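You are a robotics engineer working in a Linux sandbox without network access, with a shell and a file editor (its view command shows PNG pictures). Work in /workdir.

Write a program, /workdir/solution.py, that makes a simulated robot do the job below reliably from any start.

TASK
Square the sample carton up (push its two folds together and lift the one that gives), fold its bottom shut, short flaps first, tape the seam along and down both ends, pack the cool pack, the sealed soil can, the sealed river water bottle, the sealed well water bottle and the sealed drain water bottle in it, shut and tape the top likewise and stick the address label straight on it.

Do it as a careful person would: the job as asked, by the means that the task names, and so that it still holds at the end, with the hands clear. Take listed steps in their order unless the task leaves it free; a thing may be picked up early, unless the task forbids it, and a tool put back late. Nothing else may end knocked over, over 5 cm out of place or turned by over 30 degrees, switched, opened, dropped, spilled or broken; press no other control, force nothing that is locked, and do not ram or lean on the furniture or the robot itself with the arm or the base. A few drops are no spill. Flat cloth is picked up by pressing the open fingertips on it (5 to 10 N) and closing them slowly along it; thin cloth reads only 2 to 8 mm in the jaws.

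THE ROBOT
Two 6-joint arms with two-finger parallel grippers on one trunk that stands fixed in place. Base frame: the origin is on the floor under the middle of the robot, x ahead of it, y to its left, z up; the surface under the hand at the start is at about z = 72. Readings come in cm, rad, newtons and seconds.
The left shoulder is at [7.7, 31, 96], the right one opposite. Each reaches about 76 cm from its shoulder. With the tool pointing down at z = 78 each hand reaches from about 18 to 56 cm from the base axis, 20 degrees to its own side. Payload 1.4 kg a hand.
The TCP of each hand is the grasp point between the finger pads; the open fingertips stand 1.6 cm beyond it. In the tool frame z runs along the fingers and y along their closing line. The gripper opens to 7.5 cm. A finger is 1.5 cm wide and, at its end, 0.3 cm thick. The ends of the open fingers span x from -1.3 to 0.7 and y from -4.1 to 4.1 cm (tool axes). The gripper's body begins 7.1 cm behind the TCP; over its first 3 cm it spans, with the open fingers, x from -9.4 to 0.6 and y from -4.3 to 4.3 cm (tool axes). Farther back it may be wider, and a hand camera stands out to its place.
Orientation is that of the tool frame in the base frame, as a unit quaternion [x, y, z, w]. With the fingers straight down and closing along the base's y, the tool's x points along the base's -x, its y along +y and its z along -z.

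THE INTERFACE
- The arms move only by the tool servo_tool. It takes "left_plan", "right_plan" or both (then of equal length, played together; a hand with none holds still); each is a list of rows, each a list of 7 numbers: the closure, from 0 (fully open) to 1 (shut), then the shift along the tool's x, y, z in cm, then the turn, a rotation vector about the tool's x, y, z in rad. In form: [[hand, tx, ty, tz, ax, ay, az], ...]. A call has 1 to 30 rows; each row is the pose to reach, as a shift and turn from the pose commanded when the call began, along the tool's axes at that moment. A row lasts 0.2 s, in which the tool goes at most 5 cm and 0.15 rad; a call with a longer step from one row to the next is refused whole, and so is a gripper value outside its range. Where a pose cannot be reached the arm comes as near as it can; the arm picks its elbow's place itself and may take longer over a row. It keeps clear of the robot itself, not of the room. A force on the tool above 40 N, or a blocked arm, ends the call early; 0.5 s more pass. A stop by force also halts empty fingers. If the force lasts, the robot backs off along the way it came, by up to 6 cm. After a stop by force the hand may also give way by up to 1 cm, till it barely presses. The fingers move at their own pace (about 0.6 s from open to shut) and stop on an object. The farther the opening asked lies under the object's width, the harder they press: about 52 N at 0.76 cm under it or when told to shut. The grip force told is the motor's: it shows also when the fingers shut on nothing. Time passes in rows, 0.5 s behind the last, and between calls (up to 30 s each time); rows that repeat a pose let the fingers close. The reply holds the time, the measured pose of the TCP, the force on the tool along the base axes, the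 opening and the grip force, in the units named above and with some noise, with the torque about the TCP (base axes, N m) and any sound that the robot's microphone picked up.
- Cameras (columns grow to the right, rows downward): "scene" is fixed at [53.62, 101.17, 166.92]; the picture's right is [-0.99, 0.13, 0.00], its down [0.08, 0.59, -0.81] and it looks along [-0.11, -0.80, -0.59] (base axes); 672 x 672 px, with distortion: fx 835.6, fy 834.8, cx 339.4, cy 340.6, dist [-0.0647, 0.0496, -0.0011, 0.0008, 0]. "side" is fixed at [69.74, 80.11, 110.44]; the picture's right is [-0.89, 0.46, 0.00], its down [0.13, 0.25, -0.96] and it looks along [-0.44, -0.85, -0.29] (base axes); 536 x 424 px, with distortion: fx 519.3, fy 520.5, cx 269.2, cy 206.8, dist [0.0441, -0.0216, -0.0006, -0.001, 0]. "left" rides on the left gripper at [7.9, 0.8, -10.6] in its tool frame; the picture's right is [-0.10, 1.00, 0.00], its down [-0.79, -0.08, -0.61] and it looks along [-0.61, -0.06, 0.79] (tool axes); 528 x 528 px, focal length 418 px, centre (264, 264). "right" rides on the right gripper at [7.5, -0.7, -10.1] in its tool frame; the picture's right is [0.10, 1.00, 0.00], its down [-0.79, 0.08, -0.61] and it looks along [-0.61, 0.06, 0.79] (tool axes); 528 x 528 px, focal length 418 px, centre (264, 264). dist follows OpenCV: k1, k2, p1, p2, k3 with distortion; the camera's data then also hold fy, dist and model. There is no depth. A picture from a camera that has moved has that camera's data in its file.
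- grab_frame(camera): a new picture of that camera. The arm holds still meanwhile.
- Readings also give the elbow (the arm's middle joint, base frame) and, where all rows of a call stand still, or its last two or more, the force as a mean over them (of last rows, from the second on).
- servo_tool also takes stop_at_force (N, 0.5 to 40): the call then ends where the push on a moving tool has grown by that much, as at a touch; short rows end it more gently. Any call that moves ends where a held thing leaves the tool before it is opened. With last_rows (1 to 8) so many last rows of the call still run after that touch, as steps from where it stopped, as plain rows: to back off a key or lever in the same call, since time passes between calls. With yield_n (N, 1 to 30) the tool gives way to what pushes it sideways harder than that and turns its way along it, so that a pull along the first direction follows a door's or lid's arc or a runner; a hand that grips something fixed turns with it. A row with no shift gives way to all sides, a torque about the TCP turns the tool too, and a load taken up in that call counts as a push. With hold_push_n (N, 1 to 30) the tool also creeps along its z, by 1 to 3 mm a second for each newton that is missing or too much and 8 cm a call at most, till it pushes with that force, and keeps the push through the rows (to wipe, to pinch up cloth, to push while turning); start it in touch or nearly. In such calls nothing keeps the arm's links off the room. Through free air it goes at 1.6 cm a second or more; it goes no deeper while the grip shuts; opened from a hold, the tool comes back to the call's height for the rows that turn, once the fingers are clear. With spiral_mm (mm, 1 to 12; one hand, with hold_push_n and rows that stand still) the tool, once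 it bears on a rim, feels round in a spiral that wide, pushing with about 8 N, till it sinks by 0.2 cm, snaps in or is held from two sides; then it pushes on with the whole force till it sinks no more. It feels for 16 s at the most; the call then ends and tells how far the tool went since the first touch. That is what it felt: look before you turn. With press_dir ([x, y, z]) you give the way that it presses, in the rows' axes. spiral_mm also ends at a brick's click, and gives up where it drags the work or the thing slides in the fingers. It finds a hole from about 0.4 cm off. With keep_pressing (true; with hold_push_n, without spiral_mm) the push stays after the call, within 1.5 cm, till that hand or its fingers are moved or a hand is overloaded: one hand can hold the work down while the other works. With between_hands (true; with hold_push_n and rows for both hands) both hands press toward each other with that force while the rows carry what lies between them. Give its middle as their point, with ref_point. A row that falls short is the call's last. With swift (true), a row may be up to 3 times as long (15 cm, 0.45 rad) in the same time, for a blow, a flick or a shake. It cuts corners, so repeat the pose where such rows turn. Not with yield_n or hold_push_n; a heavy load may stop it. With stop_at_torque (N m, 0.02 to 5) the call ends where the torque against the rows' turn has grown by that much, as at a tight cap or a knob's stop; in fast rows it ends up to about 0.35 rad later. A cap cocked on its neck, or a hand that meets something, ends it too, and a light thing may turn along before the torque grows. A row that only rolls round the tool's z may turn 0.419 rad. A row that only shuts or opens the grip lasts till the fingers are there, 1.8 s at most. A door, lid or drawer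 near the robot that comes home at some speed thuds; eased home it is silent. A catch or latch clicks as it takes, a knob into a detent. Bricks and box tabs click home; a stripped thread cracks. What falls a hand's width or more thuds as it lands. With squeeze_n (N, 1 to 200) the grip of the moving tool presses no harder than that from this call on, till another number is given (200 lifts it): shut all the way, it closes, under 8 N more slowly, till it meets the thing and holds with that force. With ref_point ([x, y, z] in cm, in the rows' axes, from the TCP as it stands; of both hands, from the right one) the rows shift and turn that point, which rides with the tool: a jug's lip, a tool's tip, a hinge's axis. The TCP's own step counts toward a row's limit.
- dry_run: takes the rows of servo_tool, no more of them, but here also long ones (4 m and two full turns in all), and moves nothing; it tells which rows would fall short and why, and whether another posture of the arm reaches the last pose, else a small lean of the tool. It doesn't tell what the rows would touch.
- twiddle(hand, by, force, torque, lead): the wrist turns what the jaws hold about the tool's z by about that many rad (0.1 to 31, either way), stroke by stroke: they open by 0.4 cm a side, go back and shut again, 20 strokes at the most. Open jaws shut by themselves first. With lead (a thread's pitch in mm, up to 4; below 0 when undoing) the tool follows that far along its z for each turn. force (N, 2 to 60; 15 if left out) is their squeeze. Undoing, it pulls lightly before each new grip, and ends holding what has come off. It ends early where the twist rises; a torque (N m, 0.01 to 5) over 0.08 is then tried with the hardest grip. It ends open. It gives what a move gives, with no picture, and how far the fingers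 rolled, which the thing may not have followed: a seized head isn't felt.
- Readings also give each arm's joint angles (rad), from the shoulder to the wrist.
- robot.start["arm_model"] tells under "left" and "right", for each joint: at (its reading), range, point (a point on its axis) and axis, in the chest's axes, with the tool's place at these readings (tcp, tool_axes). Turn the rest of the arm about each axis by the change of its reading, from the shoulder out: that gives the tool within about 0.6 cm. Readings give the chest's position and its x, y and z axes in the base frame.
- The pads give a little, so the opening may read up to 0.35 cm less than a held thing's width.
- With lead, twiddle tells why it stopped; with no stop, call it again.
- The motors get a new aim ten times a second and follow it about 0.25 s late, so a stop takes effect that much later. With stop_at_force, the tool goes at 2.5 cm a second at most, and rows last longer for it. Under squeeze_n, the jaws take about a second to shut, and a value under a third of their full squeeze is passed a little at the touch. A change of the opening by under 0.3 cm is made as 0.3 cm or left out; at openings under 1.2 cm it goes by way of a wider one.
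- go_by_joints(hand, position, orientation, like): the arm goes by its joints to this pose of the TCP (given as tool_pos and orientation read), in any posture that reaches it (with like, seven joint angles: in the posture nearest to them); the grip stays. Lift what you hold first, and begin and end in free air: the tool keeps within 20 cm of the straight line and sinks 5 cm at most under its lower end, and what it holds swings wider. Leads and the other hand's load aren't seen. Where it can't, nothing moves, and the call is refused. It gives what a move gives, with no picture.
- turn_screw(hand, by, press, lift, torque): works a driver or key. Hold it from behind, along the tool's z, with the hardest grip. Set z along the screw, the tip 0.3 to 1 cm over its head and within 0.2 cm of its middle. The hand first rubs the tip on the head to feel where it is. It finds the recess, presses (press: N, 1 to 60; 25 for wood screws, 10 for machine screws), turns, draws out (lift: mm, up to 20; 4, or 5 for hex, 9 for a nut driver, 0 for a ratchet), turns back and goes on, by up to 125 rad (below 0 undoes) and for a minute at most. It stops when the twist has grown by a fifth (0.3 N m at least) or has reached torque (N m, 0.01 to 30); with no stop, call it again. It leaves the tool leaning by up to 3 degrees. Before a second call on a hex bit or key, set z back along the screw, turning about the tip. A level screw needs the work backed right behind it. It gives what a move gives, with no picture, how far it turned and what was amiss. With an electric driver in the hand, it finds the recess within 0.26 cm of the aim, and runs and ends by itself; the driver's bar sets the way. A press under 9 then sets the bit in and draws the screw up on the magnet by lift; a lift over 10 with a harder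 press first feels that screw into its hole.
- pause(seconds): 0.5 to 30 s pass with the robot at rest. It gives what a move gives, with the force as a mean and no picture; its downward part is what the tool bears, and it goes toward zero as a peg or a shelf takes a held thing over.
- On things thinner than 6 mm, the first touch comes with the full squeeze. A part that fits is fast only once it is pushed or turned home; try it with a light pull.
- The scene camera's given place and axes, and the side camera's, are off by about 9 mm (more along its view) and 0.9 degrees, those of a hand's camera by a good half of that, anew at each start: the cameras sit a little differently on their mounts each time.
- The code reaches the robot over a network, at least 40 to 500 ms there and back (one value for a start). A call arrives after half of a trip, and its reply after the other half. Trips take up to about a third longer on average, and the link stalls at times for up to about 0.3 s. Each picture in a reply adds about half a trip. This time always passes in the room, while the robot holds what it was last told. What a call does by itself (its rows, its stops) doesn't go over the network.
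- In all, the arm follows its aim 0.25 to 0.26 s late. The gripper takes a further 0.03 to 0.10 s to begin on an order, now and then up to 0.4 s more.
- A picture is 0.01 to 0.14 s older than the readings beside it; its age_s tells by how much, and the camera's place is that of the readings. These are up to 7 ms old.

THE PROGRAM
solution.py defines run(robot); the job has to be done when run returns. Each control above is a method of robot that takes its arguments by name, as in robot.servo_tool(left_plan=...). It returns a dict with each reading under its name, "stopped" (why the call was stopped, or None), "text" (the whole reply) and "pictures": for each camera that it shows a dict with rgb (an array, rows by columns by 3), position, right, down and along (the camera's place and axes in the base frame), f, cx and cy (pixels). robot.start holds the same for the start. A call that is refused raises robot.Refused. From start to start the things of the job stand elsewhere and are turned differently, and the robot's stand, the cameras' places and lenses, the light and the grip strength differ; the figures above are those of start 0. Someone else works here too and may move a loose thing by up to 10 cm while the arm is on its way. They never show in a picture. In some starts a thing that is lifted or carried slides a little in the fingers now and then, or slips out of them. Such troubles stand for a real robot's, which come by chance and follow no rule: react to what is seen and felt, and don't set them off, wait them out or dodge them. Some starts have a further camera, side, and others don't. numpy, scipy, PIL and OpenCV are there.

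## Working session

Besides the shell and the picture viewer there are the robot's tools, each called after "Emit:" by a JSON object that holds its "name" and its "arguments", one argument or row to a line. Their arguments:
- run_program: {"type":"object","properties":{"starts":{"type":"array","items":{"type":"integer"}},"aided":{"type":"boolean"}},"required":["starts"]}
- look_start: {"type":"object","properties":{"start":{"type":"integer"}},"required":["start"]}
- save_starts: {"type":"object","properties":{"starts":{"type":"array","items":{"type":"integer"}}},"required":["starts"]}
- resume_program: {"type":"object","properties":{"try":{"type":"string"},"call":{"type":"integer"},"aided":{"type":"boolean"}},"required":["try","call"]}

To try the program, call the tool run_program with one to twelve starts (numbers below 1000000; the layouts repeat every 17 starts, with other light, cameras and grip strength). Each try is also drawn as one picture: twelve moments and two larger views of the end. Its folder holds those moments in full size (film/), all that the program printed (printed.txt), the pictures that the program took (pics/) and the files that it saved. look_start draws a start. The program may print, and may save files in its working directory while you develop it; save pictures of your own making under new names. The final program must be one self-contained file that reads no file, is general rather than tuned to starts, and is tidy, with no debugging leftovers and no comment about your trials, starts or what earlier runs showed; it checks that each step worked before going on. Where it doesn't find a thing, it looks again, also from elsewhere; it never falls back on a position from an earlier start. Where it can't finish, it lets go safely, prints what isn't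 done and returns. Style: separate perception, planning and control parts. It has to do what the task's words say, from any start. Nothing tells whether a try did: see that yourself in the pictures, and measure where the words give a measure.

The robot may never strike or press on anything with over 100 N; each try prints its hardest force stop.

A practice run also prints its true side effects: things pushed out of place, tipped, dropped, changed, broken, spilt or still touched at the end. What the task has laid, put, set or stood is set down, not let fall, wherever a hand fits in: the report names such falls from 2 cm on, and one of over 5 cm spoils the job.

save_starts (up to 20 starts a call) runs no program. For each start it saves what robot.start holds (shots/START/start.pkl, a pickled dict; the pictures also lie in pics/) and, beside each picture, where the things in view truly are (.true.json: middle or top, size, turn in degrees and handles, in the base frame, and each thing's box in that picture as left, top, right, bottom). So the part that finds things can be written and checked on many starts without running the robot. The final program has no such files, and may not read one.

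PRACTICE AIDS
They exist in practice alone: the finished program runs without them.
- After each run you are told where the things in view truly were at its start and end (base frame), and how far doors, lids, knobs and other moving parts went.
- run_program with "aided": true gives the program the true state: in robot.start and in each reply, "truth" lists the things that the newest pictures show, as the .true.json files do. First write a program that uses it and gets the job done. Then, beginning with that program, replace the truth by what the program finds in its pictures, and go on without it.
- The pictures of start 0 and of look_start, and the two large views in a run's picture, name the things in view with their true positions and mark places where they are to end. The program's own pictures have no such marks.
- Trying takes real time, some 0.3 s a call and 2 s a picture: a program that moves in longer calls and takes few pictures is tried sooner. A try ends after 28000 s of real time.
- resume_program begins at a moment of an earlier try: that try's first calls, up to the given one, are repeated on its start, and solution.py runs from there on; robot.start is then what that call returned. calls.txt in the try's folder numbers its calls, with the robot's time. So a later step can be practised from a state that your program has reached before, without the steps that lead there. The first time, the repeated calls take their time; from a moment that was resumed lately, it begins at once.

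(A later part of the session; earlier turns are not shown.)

View /workdir/tmp/z.png

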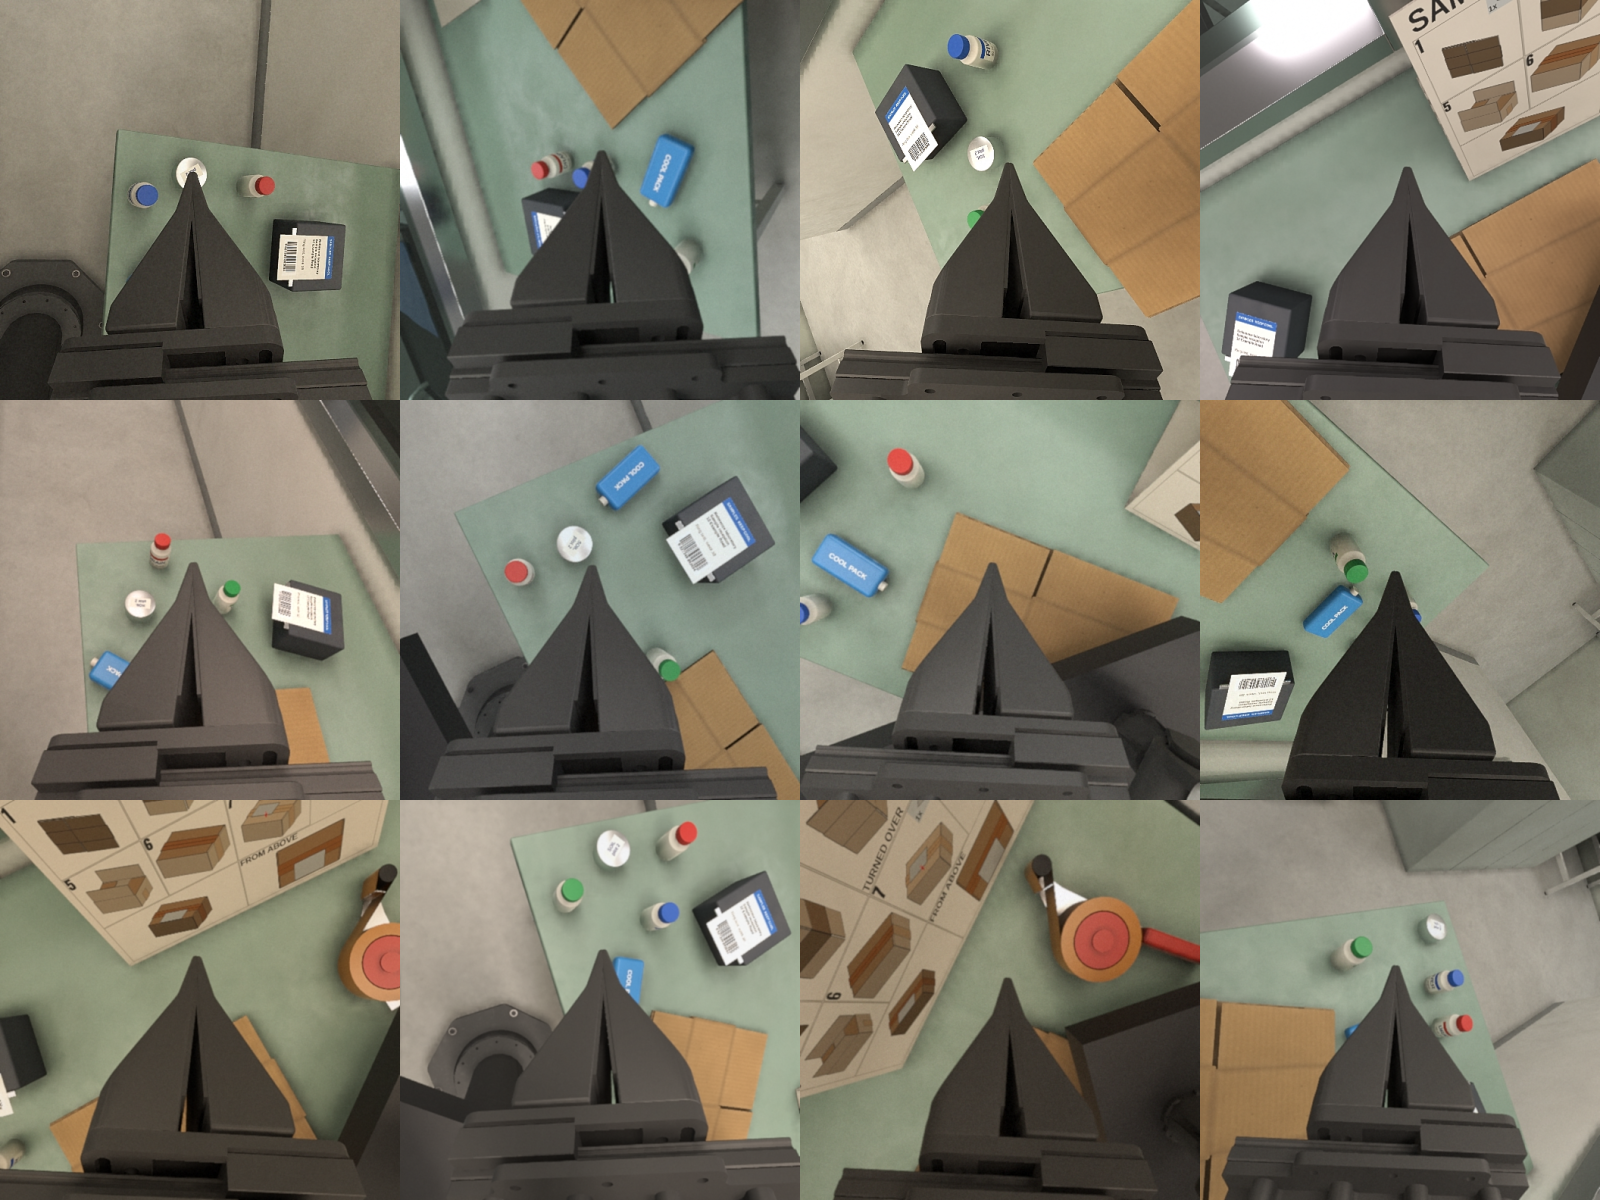

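```bash
cd /workdir; ls dev; wc -l dev/*.py; cat solution.py
```

```text
__pycache__
arm.py
base.py
col.py
crop.py
ctl.py
dry.py
exp.py
fold.py
gun.py
kin.py
lg
mont.py
resume.txt
  184 dev/arm.py
   36 dev/base.py
   32 dev/col.py
    7 dev/crop.py
  143 dev/ctl.py
   25 dev/dry.py
   24 dev/exp.py
   30 dev/fold.py
   22 dev/gun.py
   51 dev/kin.py
   17 dev/mont.py
  571 total
import sys; sys.path.insert(0,'/workdir/dev')
import shutil
def run(robot):
    shutil.copy('/workdir/dev/exp.py','exp_copy.py')
    out=sys.stdout; sys.stdout=open('log.txt','w',buffering=1)
    import arm as ctl, exp
    b=ctl.Bot(robot)
    try: exp.main(b)
    except ctl.Short: b.look('scene'); print('ABORTED')
    except Exception: import traceback; print(traceback.format_exc()[-700:])
    finally: b.save(); sys.stdout=out
```

```bash
cd /workdir; cat dev/kin.py dev/col.py dev/base.py
```

```text
from base import *
BASE={'left':np.array([6.,30.,96.]),'right':np.array([6.,-30.,96.])}
SGN={'left':-1,'right':1}
R0=np.array([[0,0,1.],[0,1,0],[-1,0,0]])
L1=26.4; L2=math.hypot(24.5,6); BEND=math.atan2(6,24.5); L3=7.4; TCP=np.array([4.4,0,16.63])
LO=np.array([-2.583,-1.536,0.035,-1.536,0.035,-2.059]); HI=np.array([3.019,2.059,3.054,1.536,3.107,2.059])
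def rx(a): c,s=math.cos(a),math.sin(a); return np.array([[1,0,0],[0,c,-s],[0,s,c]])
def ry(a): c,s=math.cos(a),math.sin(a); return np.array([[c,0,s],[0,1,0],[-s,0,c]])
def rz(a): c,s=math.cos(a),math.sin(a); return np.array([[c,-s,0],[s,c,0],[0,0,1]])
def rv(v): return Rot.from_rotvec(v).as_matrix()
def fk(h,q):
    g=SGN[h]; A=rz(g*q[0]); S=BASE[h]+2*A[:,0]
    E=S+A@ry(q[1])@[0,0,L1]; P=E+A@ry(q[1]+q[2]-math.pi/2)@[24.5,0,6]
    B=A@ry(q[1]+q[2]-math.pi/2+q[3]); W=P+L3*B[:,0]
    R=B@rz(-g*(q[4]-math.pi/2))@rx(g*q[5])@R0
    return W+R@TCP,R,(S,E,P,W)
def ik(h,p,R):
    """vectorised; returns q (...,6), margin (...), points"""
    p=np.asarray(p,float); R=np.asarray(R,float); g=SGN[h]
    W=p-R@TCP; d=W-BASE[h]; yaw=np.arctan2(d[...,1],d[...,0])
    f=np.stack([np.cos(yaw),np.sin(yaw),0*yaw],-1); n=np.stack([-np.sin(yaw),np.cos(yaw),0*yaw],-1)
    z=np.broadcast_to(R[...,2],W.shape); x=np.broadcast_to(R[...,0],W.shape); y=np.broadcast_to(R[...,1],W.shape)
    side=np.arcsin(np.clip((z*n).sum(-1),-1,1)); a=np.arctan2(-z[...,2],(z*f).sum(-1))
    a=np.where(a<-math.pi/2,a+2*math.pi,a)
    r=np.hypot(d[...,0],d[...,1])-2-L3*np.cos(a); hh=d[...,2]+L3*np.sin(a)
    D=np.hypot(r,hh); c=(D*D-L1*L1-L2*L2)/(2*L1*L2)
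    e=np.arccos(np.clip(c,-1,1)); q2=np.arctan2(r,hh)-np.arctan2(L2*np.sin(e),L1+L2*np.cos(e)); q3=e+BEND
    q4=a-(q2+q3-math.pi/2)
    up=f*np.sin(a)[...,None]+np.array([0,0,1.])*np.cos(a)[...,None]
    roll=np.arctan2((y*up).sum(-1),-(x*up).sum(-1))
    q=np.stack([g*yaw,q2,q3,q4,math.pi/2-g*side,g*roll],-1)
    m=np.minimum(np.minimum(q-LO,HI-q).min(-1),(L1+L2-D)/10)
    S=BASE[h]+2*f; E=S+L1*(f*np.sin(q2)[...,None]+np.array([0,0,1.])*np.cos(q2)[...,None])
    P=W-L3*(f*np.cos(a)[...,None]-np.array([0,0,1.])*np.sin(a)[...,None])
    return q,m,(S,E,P,W)
def frame(z,x=None,y=None):
    z=unit(z)
    if y is not None: y=np.asarray(y,float); y=unit(y-z*(y@z)); x=np.cross(y,z)
    else: x=np.asarray(x,float); x=unit(x-z*(x@z)); y=np.cross(z,x)
    return np.array([x,y,z]).T
DOWN=np.array([[-1,0,0],[0,1,0],[0,0,-1.]])
if __name__=='__main__':
    for i in range(0,17,4):
        s=pickle.load(open(f'/workdir/shots/{i}/start.pkl','rb'))
        for h in BASE:
            q=np.delete(s[h+'_joint angles'],2); p,R,_=fk(h,q)
            Rm=Rot.from_quat(s[h+'_orientation']).as_matrix()
            print(np.round(p-s[h+'_tool_pos'],2),np.round(Rot.from_matrix(R.T@Rm).as_rotvec(),3),np.round(ik(h,p,R)[0]-q,4))
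    rng=np.random.default_rng(0)
    for k in range(6):
        h=['left','right'][k%2]; q=np.array([0,.6,1.5,0,1.57,0])+rng.uniform(-.9,.9,6); p,R,_=fk(h,q); print(np.round(ik(h,p,R)[0]-q,4))
from kin import *
Z=np.array([0,0,1.])
# x, y beyond the half gap, z, radius
FING=np.array([[.1,.2,1.15,.5],[-.1,.3,.2,.75],[-1.4,.3,-.3,.6],[-.3,.5,-1.2,1.],[-2.4,.5,-1.4,.9],[-.6,.9,-2.9,1.4],[-3,.8,-3,1.3],[-5.2,.8,-3.4,1.1],[-7.3,1.,-4.4,1.1],
 [-.8,1.4,-5,1.7],[-3.5,1.4,-5,1.7],[-6.2,1.4,-5.4,1.6],[-8.4,1.5,-5.2,1.3],[-.9,2.,-6.6,1.7],[-8,2.,-6.4,1.6]])
BODY=np.array([[x,y,-7.6,1.9] for x in (-1,-4.4,-7.8) for y in (-3,0,3)]+[[-8,0,-10.3,2],[-4.4,0,-11,3.1],[-4.4,0,-14,3.1],[-4.4,0,-17,3.3],[1,0,-12.2,.9],[4.5,0,-12.2,.9],[8.2,0,-12.,1.9]])
RAD=np.r_[FING[:,3],FING[:,3],BODY[:,3],[3.3,3.3,3.5,4.]+[3.2]*5+[4.5]+[3.3]*4]
NF=2*len(FING); NH=NF+len(BODY)
def spheres(h,p,R,gap=0.):
    p=np.asarray(p,float); q,m,(S,E,P,W)=ik(h,p,R); R=np.broadcast_to(R,W.shape+(3,))
    f=FING[:,:3]+[0,gap/2,0]; loc=np.vstack([f,f*[1,-1,1],BODY[:,:3]])
    hand=np.broadcast_to(p,W.shape)[...,None,:]+np.einsum('...ij,kj->...ki',R,loc)
    d=(W-P)/L3; n=unit(np.cross(Z,S-BASE[h])); up=np.cross(d,n); fa=unit(P-E); K=E+6*unit(np.cross(fa,n)*24.5+fa*6)
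    arm=[W+3.5*up,W+6.5*up,(W+P)/2+2*up,P]+[P+(K-P)*t for t in (.2,.4,.6,.8,1)]+[E]+[E+(S-E)*t for t in (.2,.4,.6,.8)]
    return np.concatenate([hand,np.stack(arm,-2)],-2),m
def box(c,half,R=np.eye(3)): return ('box',np.array(c,float),np.array(half,float),R)
def cyl(c,r,z0,z1): return ('cyl',np.array([c[0],c[1],(z0+z1)/2]),np.array([r,(z1-z0)/2]),None)
def sdf(o,P):
    k,c,half,R=o
    d=np.abs((P-c)@R)-half if k=='box' else np.stack([np.hypot(P[...,0]-c[0],P[...,1]-c[1]),np.abs(P[...,2]-c[2])],-1)-half
    return np.linalg.norm(np.maximum(d,0),axis=-1)+np.minimum(d.max(-1),0)
BEAM=box([3.8,0,82.4],[11.9,43.3,2.6])
TRUNK=[BEAM,cyl([0,0],6.5,0,85),cyl([-3.5,0],2.5,85,170),cyl([6,30],4.5,85,99),cyl([6,-30],4.5,85,99)]
def clear(S,obs,sel=slice(None)):
    return np.min([(sdf(o,S[...,sel,:])-RAD[sel]).min(-1) for o in obs],0)
def self_clear(S): return np.minimum(clear(S,TRUNK[:3]),clear(S,TRUNK[3:],slice(0,NH+6)))
def pair_clear(A,B): return (np.linalg.norm(A[...,:,None,:]-B[...,None,:,:],axis=-1)-RAD[:,None]-RAD).min((-1,-2))
def draw_box(im,c,o,col=(0,255,255)):
    _,cc,half,R=o; P=np.array([[x,y,z] for x in (-1,1) for y in (-1,1) for z in (-1,1)])*half@R.T+cc
    for i in range(8):
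        for j in (1,2,4):
            if not i&j: cv2.polylines(im,[np.int32(c.proj(np.linspace(P[i],P[i|j],6)))],False,col,1)
import numpy as np, cv2, math, pickle, json
from scipy.spatial.transform import Rotation as Rot
def unit(v):
    v=np.asarray(v,float); return v/np.linalg.norm(v,axis=-1,keepdims=True)
class Cam:
    def __init__(s,p):
        s.rgb=p.get('rgb'); s.pos=np.array(p['position'],float)
        R=np.array([p['right'],p['down'],p['along']],float).T
        u,_,vt=np.linalg.svd(R); s.R=u@vt
        s.K=np.array([[p['f'],0,p['cx']],[0,p.get('fy',p['f']),p['cy']],[0,0,1.]])
        s.dist=np.array(p.get('dist',np.zeros(5)),float)
    def proj(s,P):
        P=np.asarray(P,float); q=(P-s.pos)@s.R
        x=q[...,0]/q[...,2]; y=q[...,1]/q[...,2]; k1,k2,p1,p2,k3=s.dist
        r2=x*x+y*y; g=1+r2*(k1+r2*(k2+r2*k3))
        xd=x*g+2*p1*x*y+p2*(r2+2*x*x); yd=y*g+p1*(r2+2*y*y)+2*p2*x*y
        return np.stack([s.K[0,0]*xd+s.K[0,2],s.K[1,1]*yd+s.K[1,2]],-1)
    def ray(s,uv):
        uv=np.asarray(uv,float); n=cv2.undistortPoints(uv.reshape(-1,1,2),s.K,s.dist).reshape(-1,2)
        return (np.c_[n,np.ones(len(n))]@s.R.T).reshape(uv.shape[:-1]+(3,))
    def at_z(s,uv,z):
        d=s.ray(uv); return s.pos+d*((z-s.pos[2])/d[...,2:3])
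def load(path):
    p=json.load(open(path+'.json')); p['rgb']=cv2.imread(path+'.png')[...,::-1]; return Cam(p)
def truth(i):
    t={}
    for c in ['scene','side','left','right']:
        try:
            for x in json.load(open(f'/workdir/shots/{i}/pics/000_{c}.true.json'))['things']: t[x['name']]=x
        except FileNotFoundError: pass
    return t
def ortho(cam,z,x0,x1,y0,y1,res):
    xs=np.arange(x1,x0,-res); ys=np.arange(y1,y0,-res)
    X,Y=np.meshgrid(xs,ys,indexing='ij'); P=np.stack([X,Y,X*0+z],-1)
    uv=cam.proj(P).astype(np.float32); uv[((P-cam.pos)@cam.R[:,2])<5]=-1
    return cv2.remap(np.ascontiguousarray(cam.rgb[...,::-1]),uv[...,0],uv[...,1],cv2.INTER_LINEAR)
```

```bash
cd /workdir; cat dev/arm.py
```

```text
from col import *
import os, glob, time
np.set_printoptions(precision=2,suppress=True,linewidth=200)
HANDS=('left','right'); rad=math.radians; O=np.zeros(3); TIP=np.array([0.1,0,1.6])
KJ=np.array([80,80,80,10,10,10.]); STICK=np.radians([.3,.55,.5,.35,.5,.45])
class Short(Exception): pass
def D(a): return np.array([math.cos(rad(a)),math.sin(rad(a)),0])
def ang(v): return math.degrees(math.atan2(v[1],v[0]))
def wrap(a): return (a+180)%360-180
def rotvec(R): return Rot.from_matrix(R).as_rotvec()
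def aim(head,psi,roll=0): return frame(D(head)*math.cos(rad(psi))-Z*math.sin(rad(psi)),y=D(head+90))@rz(rad(roll))
def jac(h,q):
    p,R,_=fk(h,q); J=np.zeros((6,6))
    for i in range(6):
        d=np.zeros(6); d[i]=1e-5; p2,R2,_=fk(h,q+d); E=R2@R.T; J[:3,i]=(p2-p)/1e-3; J[3:,i]=np.array([E[2,1],E[0,2],E[1,0]])/1e-5
    return J
class Goal:
    """TCP pose, finger gap (None: as it is) and the wrench exerted there"""
    def __init__(s,p,R,gap=None,W=np.zeros(6)): s.p=np.array(p,float); s.R=R; s.gap=gap; s.W=W
    def shift(s,d): return Goal(s.p+d,s.R,s.gap,s.W)
    def jaws(s,gap): return Goal(s.p,s.R,gap,s.W)
    def slack(s): return Goal(s.p,s.R,s.gap)
    def push(s,F,M=O,at=TIP): return Goal(s.p,s.R,s.gap,np.r_[F,np.cross(s.R@at/100,F)+M])
    def back(s,d): return s.shift(-d*s.R[:,2])
def tip(pt,R,gap=None,off=TIP): return Goal(np.asarray(pt,float)-R@off,R,gap)
class Bot:
    def __init__(s,robot):
        s.robot=robot; s.r=robot.start; s.n=0; s.truth={}; s.mem={}; s.heard=[]
        s.cmd={h:s.pose(h) for h in HANDS}; s.goal={h:Goal(*s.pose(h),7.5) for h in HANDS}
        s.slip={h:np.zeros(6) for h in HANDS}; s.load={h:(0,O) for h in HANDS}; s.bias={h:np.zeros(6) for h in HANDS}
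        s.pics={c:Cam(p) for c,p in s.r.get('pictures',{}).items()}
        s._truth(s.r)
        if s.r.get('t',0)>0.01 or 't' not in s.r: s.restore()
    KEEP=('cmd','goal','slip','load','bias','mem','truth')
    def restore(s):
        tr,call=open('/workdir/dev/resume.txt').read().split()
        st=pickle.load(open(glob.glob(f'/workdir/runs/{tr}*/state/{call}.pkl')[0],'rb')); s.n=int(call)
        if isinstance(st,dict): s.__dict__.update(st)
        else:
            s.cmd,g,s.mem,s.r,s.truth=st; s.goal={h:Goal(*s.cmd[h],7.5*(1-g[h])) for h in HANDS}
        s.last_truth=s.r.get('truth',[]); print('resumed',tr,call,'t',s.r['t'],s.robot.start.get('t'))
    def _truth(s,r):
        if 'truth' in r: s.last_truth=r['truth']
        for x in r.get('truth',[]): s.truth[x['name'].replace('sample ','').replace('sealed ','')]=x
    def save(s):
        os.makedirs('state',exist_ok=True)
        pickle.dump({**{k:getattr(s,k) for k in s.KEEP},'r':{k:v for k,v in s.r.items() if k!='pictures'}},open(f'state/{s.n}.pkl','wb'))
    def call(s,name,**k):
        s.save(); s.n+=1
        r=getattr(s.robot,name)(**k); s._truth(r)
        if 'left_tool_pos' in r: s.r=r
        return r
    def pose(s,h): return np.array(s.r[h+'_tool_pos']),Rot.from_quat(s.r[h+'_orientation']).as_matrix()
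    def point(s,h,off=TIP): p,R=s.pose(h); return p+R@off
    def force(s,h): return np.array(s.r.get(h+'_mean force',s.r[h+'_force']))
    def gap(s,h): return s.r[h+'_finger_gap']
    def look(s,c,tag=''):
        r=s.call('grab_frame',camera=c); s.pics[c]=Cam(r['pictures'][c]); print(f'#{s.n} pic {c} {tag}'); return s.pics[c]
    def report(s,tag,hands,r):
        out=[]
        for h in hands:
            p,R=s.pose(h); g=s.goal[h]; f=lambda v,n=1:','.join(f'{x:.{n}f}' for x in v)
            out.append(f"{h[0].upper()} p{f(p,0)} e{f(p-g.p)} a{np.degrees(np.linalg.norm(rotvec(R@g.R.T))):.0f} F{f(s.force(h),0)} g{s.gap(h):.1f}")
        x=[l[:150] for l in r['text'].split('\n') if not l.startswith(('t:','stops so far','stopped in','left_','right_','chest','left joints allow','right joints allow'))]
        print(f"#{s.n} {tag}",' | '.join(out),r['stopped'] or '',*x)
    def command(s,h,g,last):
        """the pose to ask for so that the soft arm rests at g; last: the joint angles of the goal before"""
        q=ik(h,g.p,g.R)[0]; w,com=s.load[h]; W=g.W+np.r_[w*Z,np.cross(g.R@com/100,w*Z)]
        s.slip[h]=np.clip(s.slip[h]+(q-last)/rad(.4),-1,1)
        qc=q+(jac(h,q).T@W/KJ if W.any() else 0)+STICK*s.slip[h]+s.bias[h]
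        return fk(h,np.clip(qc,LO+.01,HI-.01))[:2],q
    def play(s,paths,tag='',**opt):
        """paths: hand -> goals, one a row"""
        rows={h:[] for h in paths}; q={h:ik(h,s.goal[h].p,s.goal[h].R)[0] for h in paths}; cur={h:s.cmd[h] for h in paths}
        for i in range(len(next(iter(paths.values())))):
            nx={}
            for h in paths: nx[h],q[h]=s.command(h,paths[h][i],q[h])
            d={h:rotvec(cur[h][1].T@nx[h][1]) for h in paths}
            n=max(1,*(math.ceil(max(np.linalg.norm(nx[h][0]-cur[h][0])/4.5,np.linalg.norm(d[h])/.14)) for h in paths))
            for h in paths: rows[h]+=[(cur[h][0]+(nx[h][0]-cur[h][0])*j/n,cur[h][1]@rv(d[h]*j/n),paths[h][i]) for j in range(1,n+1)]
            cur=nx
        for a in range(0,len(rows[h]),30):
            k={}
            for h,pl in rows.items():
                cp,cR=s.cmd[h]
                k[h+'_plan']=[[float(np.clip(1-g.gap/7.5,0,1))]+(cR.T@(p-cp)).tolist()+rotvec(cR.T@R).tolist() for p,R,g in pl[a:a+30]]
            r=s.call('servo_tool',**k,**opt)
            for h,pl in rows.items(): p,R,s.goal[h]=pl[a:a+30][-1]; s.cmd[h]=(p,R)
            s.report(tag,list(paths),r)
            if r['stopped'] or any('out of reach' in x for x in r):
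                for h in paths: s.cmd[h]=s.pose(h); s.goal[h]=Goal(*s.pose(h),s.goal[h].gap)
                if not ('stop_at_force' in opt or s.mem.get('lenient')): raise Short()
                return False
        return True
    def move(s,tag='',v=2.0,w=0.12,df=3.,hold=1,opt=None,**goals):
        """goals: hand=[way points]; both hands keep step"""
        goals={h:(g if isinstance(g,list) else [g]) for h,g in goals.items()}
        cur={h:s.goal[h] for h in goals}; paths={h:[] for h in goals}
        for i in range(max(map(len,goals.values()))):
            nx={}; n=1
            for h,g in goals.items():
                t=g[min(i,len(g)-1)]; c=cur[h]; nx[h]=t if t.gap is not None else t.jaws(c.gap)
                n=max(n,math.ceil(max(np.linalg.norm(t.p-c.p)/v,np.linalg.norm(rotvec(c.R.T@t.R))/w,np.linalg.norm(t.W[:3]-c.W[:3])/df)-1e-6))
            for h in goals:
                a,b=cur[h],nx[h]; d=rotvec(a.R.T@b.R)
                paths[h]+=[Goal(a.p+(b.p-a.p)*t,a.R@rv(d*t),a.gap+(b.gap-a.gap)*t,a.W+(b.W-a.W)*t) for t in np.arange(1,n+1)/n]
            cur=nx
        for h in goals: paths[h]+=[paths[h][-1]]*hold
        return s.play(paths,tag,**(opt or {}))
    def swing(s,tag='',hold=1,step=.11,**goals):
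        """straight in joint space"""
        qs={h:(ik(h,s.goal[h].p,s.goal[h].R)[0],ik(h,g.p,g.R)[0]) for h,g in goals.items()}
        n=max(1,*(math.ceil(np.abs(b-a).max()/step) for a,b in qs.values())); paths={}
        for h,(a,b) in qs.items():
            g=goals[h]; paths[h]=[Goal(*fk(h,a+(b-a)*min(1,j/n))[:2],s.goal[h].gap if g.gap is None else g.gap) for j in range(1,n+1+hold)]
        return s.play(paths,tag)
    def jaws(s,h,gap,hold=2,**opt): return s.play({h:[s.goal[h].jaws(gap)]*(1+hold)},'grip',**opt)
    def trim(s,*hands):
        """in free air: learn the arm's sag from where it has come to rest"""
        for h in hands: s.bias[h]=s.bias[h]+ik(h,s.goal[h].p,s.goal[h].R)[0]-ik(h,*s.pose(h))[0]
def things(b): return {x['name'].replace('sample ','').replace('sealed ',''):x for x in b.last_truth}
def fresh(b,flaps=True):
    t=things(b); c=t.get('carton') or b.truth['carton']; s=f"   T {c['centre']} yaw {c['yaw']:.0f} tilt {c['tilt']}{'' if 'carton' in t else ' (old)'} |"
    for k,x in sorted(t.items()):
        if 'now' in x and (flaps or 'wall' in k):
            w=k.split()[1:]; s+=' '+w[0][0].upper()+w[1][0]+f"={x['now']:.0f}"
    print(s)
def tube(b):
    t={k:np.array(x['centre']) for k,x in things(b).items() if 'centre' in x}
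    f,k,l,r=(t.get('carton'+n) for n in ('',' back wall',' left wall',' right wall'))
    c=(f+k)/2 if f is not None and k is not None else (l+r)/2
    a=(r-c if r is not None else c-l); s=(k-c if k is not None else c-f)
    return c,unit(a),unit(s)
def chk(h,goals,gap=0):
    out=[]
    for g in goals:
        S,m=spheres(h,g.p,g.R,gap); out.append(f'{float(m):.2f}/{float(self_clear(S)):.0f}')
    print('   chk',h,' '.join(out))
class Box:
    def __init__(s,c,yaw,H): s.c=np.array([c[0],c[1],72.]); s.yaw=yaw; s.u=D(yaw); s.v=D(yaw+90); s.H=H
    def at(s,a,b,z): return s.c+a*s.u+b*s.v+z*Z
    def of(s,p): d=p-s.c; return np.array([d@s.u,d@s.v,d[2]])
def box_truth(b,H):
    c,a,s=tube(b); y=ang(a); y=(y+180)%180-180; x=Box(c,y,H); print('   box',x.c[:2],round(y,1),'shear',round((ang(s)-ang(a))%180)); return x
ROLLER=np.array([14.15,-5.05,0])
def gun_pose(roller,t,phi,cant=0):
    f=rad(phi); gx=-math.sin(f)*t-math.cos(f)*Z; gz=np.cross(Z,t); G=rv(t*rad(cant))@np.array([gx,np.cross(gz,gx),gz]).T
    return roller-G@ROLLER,G
def gun_goal(gr,roller,t,phi,F=O):
    c,G=gun_pose(roller,t,phi); return Goal(c+G@gr[0],G@gr[1]).push(F,at=gr[1].T@(ROLLER-gr[0]))
def groll(b,x,gr,h='right'):
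    p,R=b.pose(h); G=R@gr[1].T; c=p-G@gr[0]; r=x.of(c+G@ROLLER); t=-x.u
    print(f'     roller {r.round(1)} phi{math.degrees(math.atan2(-G[:,0]@t,-G[2,0])):.0f} cant{math.degrees(math.asin(G[2,2])):.0f} yaw{math.degrees(math.asin(G[:,2]@t)):.0f}', *[(np.array(g['centre'])-c).round(1) for g in b.last_truth if 'gun' in g['name']])
    return r
GUN=np.array([[x,-1.7,0,1.9] for x in (-14,-11,-8,-5)]+[[3.3+3.2*math.cos(a),.9+3.2*math.sin(a),z,2.3] for a in np.arange(8)*math.pi/4 for z in (-1,1)]+[[x,y,z,1.5] for x,y in ((14.15,-5.05),(12.8,-3.2),(10.5,-3)) for z in (-1.6,1.6)])
def gun_spheres(gr,g): G=g.R@gr[1].T; return g.p-G@gr[0]+GUN[:,:3]@G.T
def gap_between(A,ra,B,rb): return (np.linalg.norm(A[...,:,None,:]-B[...,None,:,:],axis=-1)-ra[:,None]-rb).min((-1,-2))
TABLE=box([40,0,67],[200,200,5])
LOCAL=np.vstack([FING[:,:3],FING[:,:3]*[1,-1,1],BODY[:,:3]])
NEAR=np.r_[np.linalg.norm(LOCAL-TIP,axis=1),np.full(len(RAD)-NH,20.)]
def aims(heads,psis,rolls): return [(a,b,c) for a in heads for b in psis for c in rolls]
def margin(h,p,R,work=(),room=(),gap=0.,other=None,why=False):
    """smallest clearance (cm) of the arm; the fingertips may touch the work"""
    S,m=spheres(h,p,R,gap); far=NEAR>2.4; k=np.clip(NEAR[far]/10,.3,1)
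    c={'ik':m*12,'self':self_clear(S)-2,'table':((S[...,far,2]-RAD[far]-72)/k).min(-1)}
    if len(work): c['work']=np.min([((sdf(o,S[...,far,:])-RAD[far])/k).min(-1) for o in work],0)
    if len(room): c['room']=clear(S,room)
    if other is not None: c['other']=gap_between(S,RAD,other[0],other[1])
    if why: return {k:round(float(v),1) for k,v in c.items()}
    return np.min(list(c.values()),0)
def choose(h,steps,cands,room=(),gap=0.,off=TIP,other=None,cap=3.,like=None):
    """steps: (tip point, turn applied to the tool or None, work obstacles); returns the best orientation"""
    R0=np.array([aim(*c) for c in cands]); sc=np.full(len(R0),cap)
    for pt,Q,work in steps:
        R=R0 if Q is None else Q@R0; sc=np.minimum(sc,margin(h,pt-R@off,R,work,room,gap,other))
    like=np.mean(cands,0) if like is None else like
    i=int(np.argmax(sc-np.abs(np.array(cands)-like)@[1,1,.5]/150)); print('   choose',h,np.round(cands[i]),round(float(sc[i]),1))
    return R0[i]
def solid(x,z0,z1,a=11.7,b=8.2): return box(x.at(0,0,(z0+z1)/2),[a,b,(z1-z0)/2],rz(rad(x.yaw)))
CAMOFF={'left':(np.array([7.95,.77,-10.6]),frame([-.61,-.06,.79],x=[-.1,1,0])),'right':(np.array([7.9,-.77,-10.5]),frame([-.61,.06,.79],x=[.1,1,0]))}
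def view(h,eye,target,up=0.2,room=(),gap=7.5):
    eye=np.array(eye,float); d=unit(np.asarray(target,float)-eye)
    R=np.array([frame(d,x=np.cross(d,Z)+[1e-4,0,0])@rz(rad(a))@rx(-up)@CAMOFF[h][1].T for a in range(0,360,10)]); p=eye-R@CAMOFF[h][0]
    m=margin(h,p,R,room=room,gap=gap); i=np.argmax(m); print('   view margin',round(m[i],1)); return Goal(p[i],R[i],gap)
```

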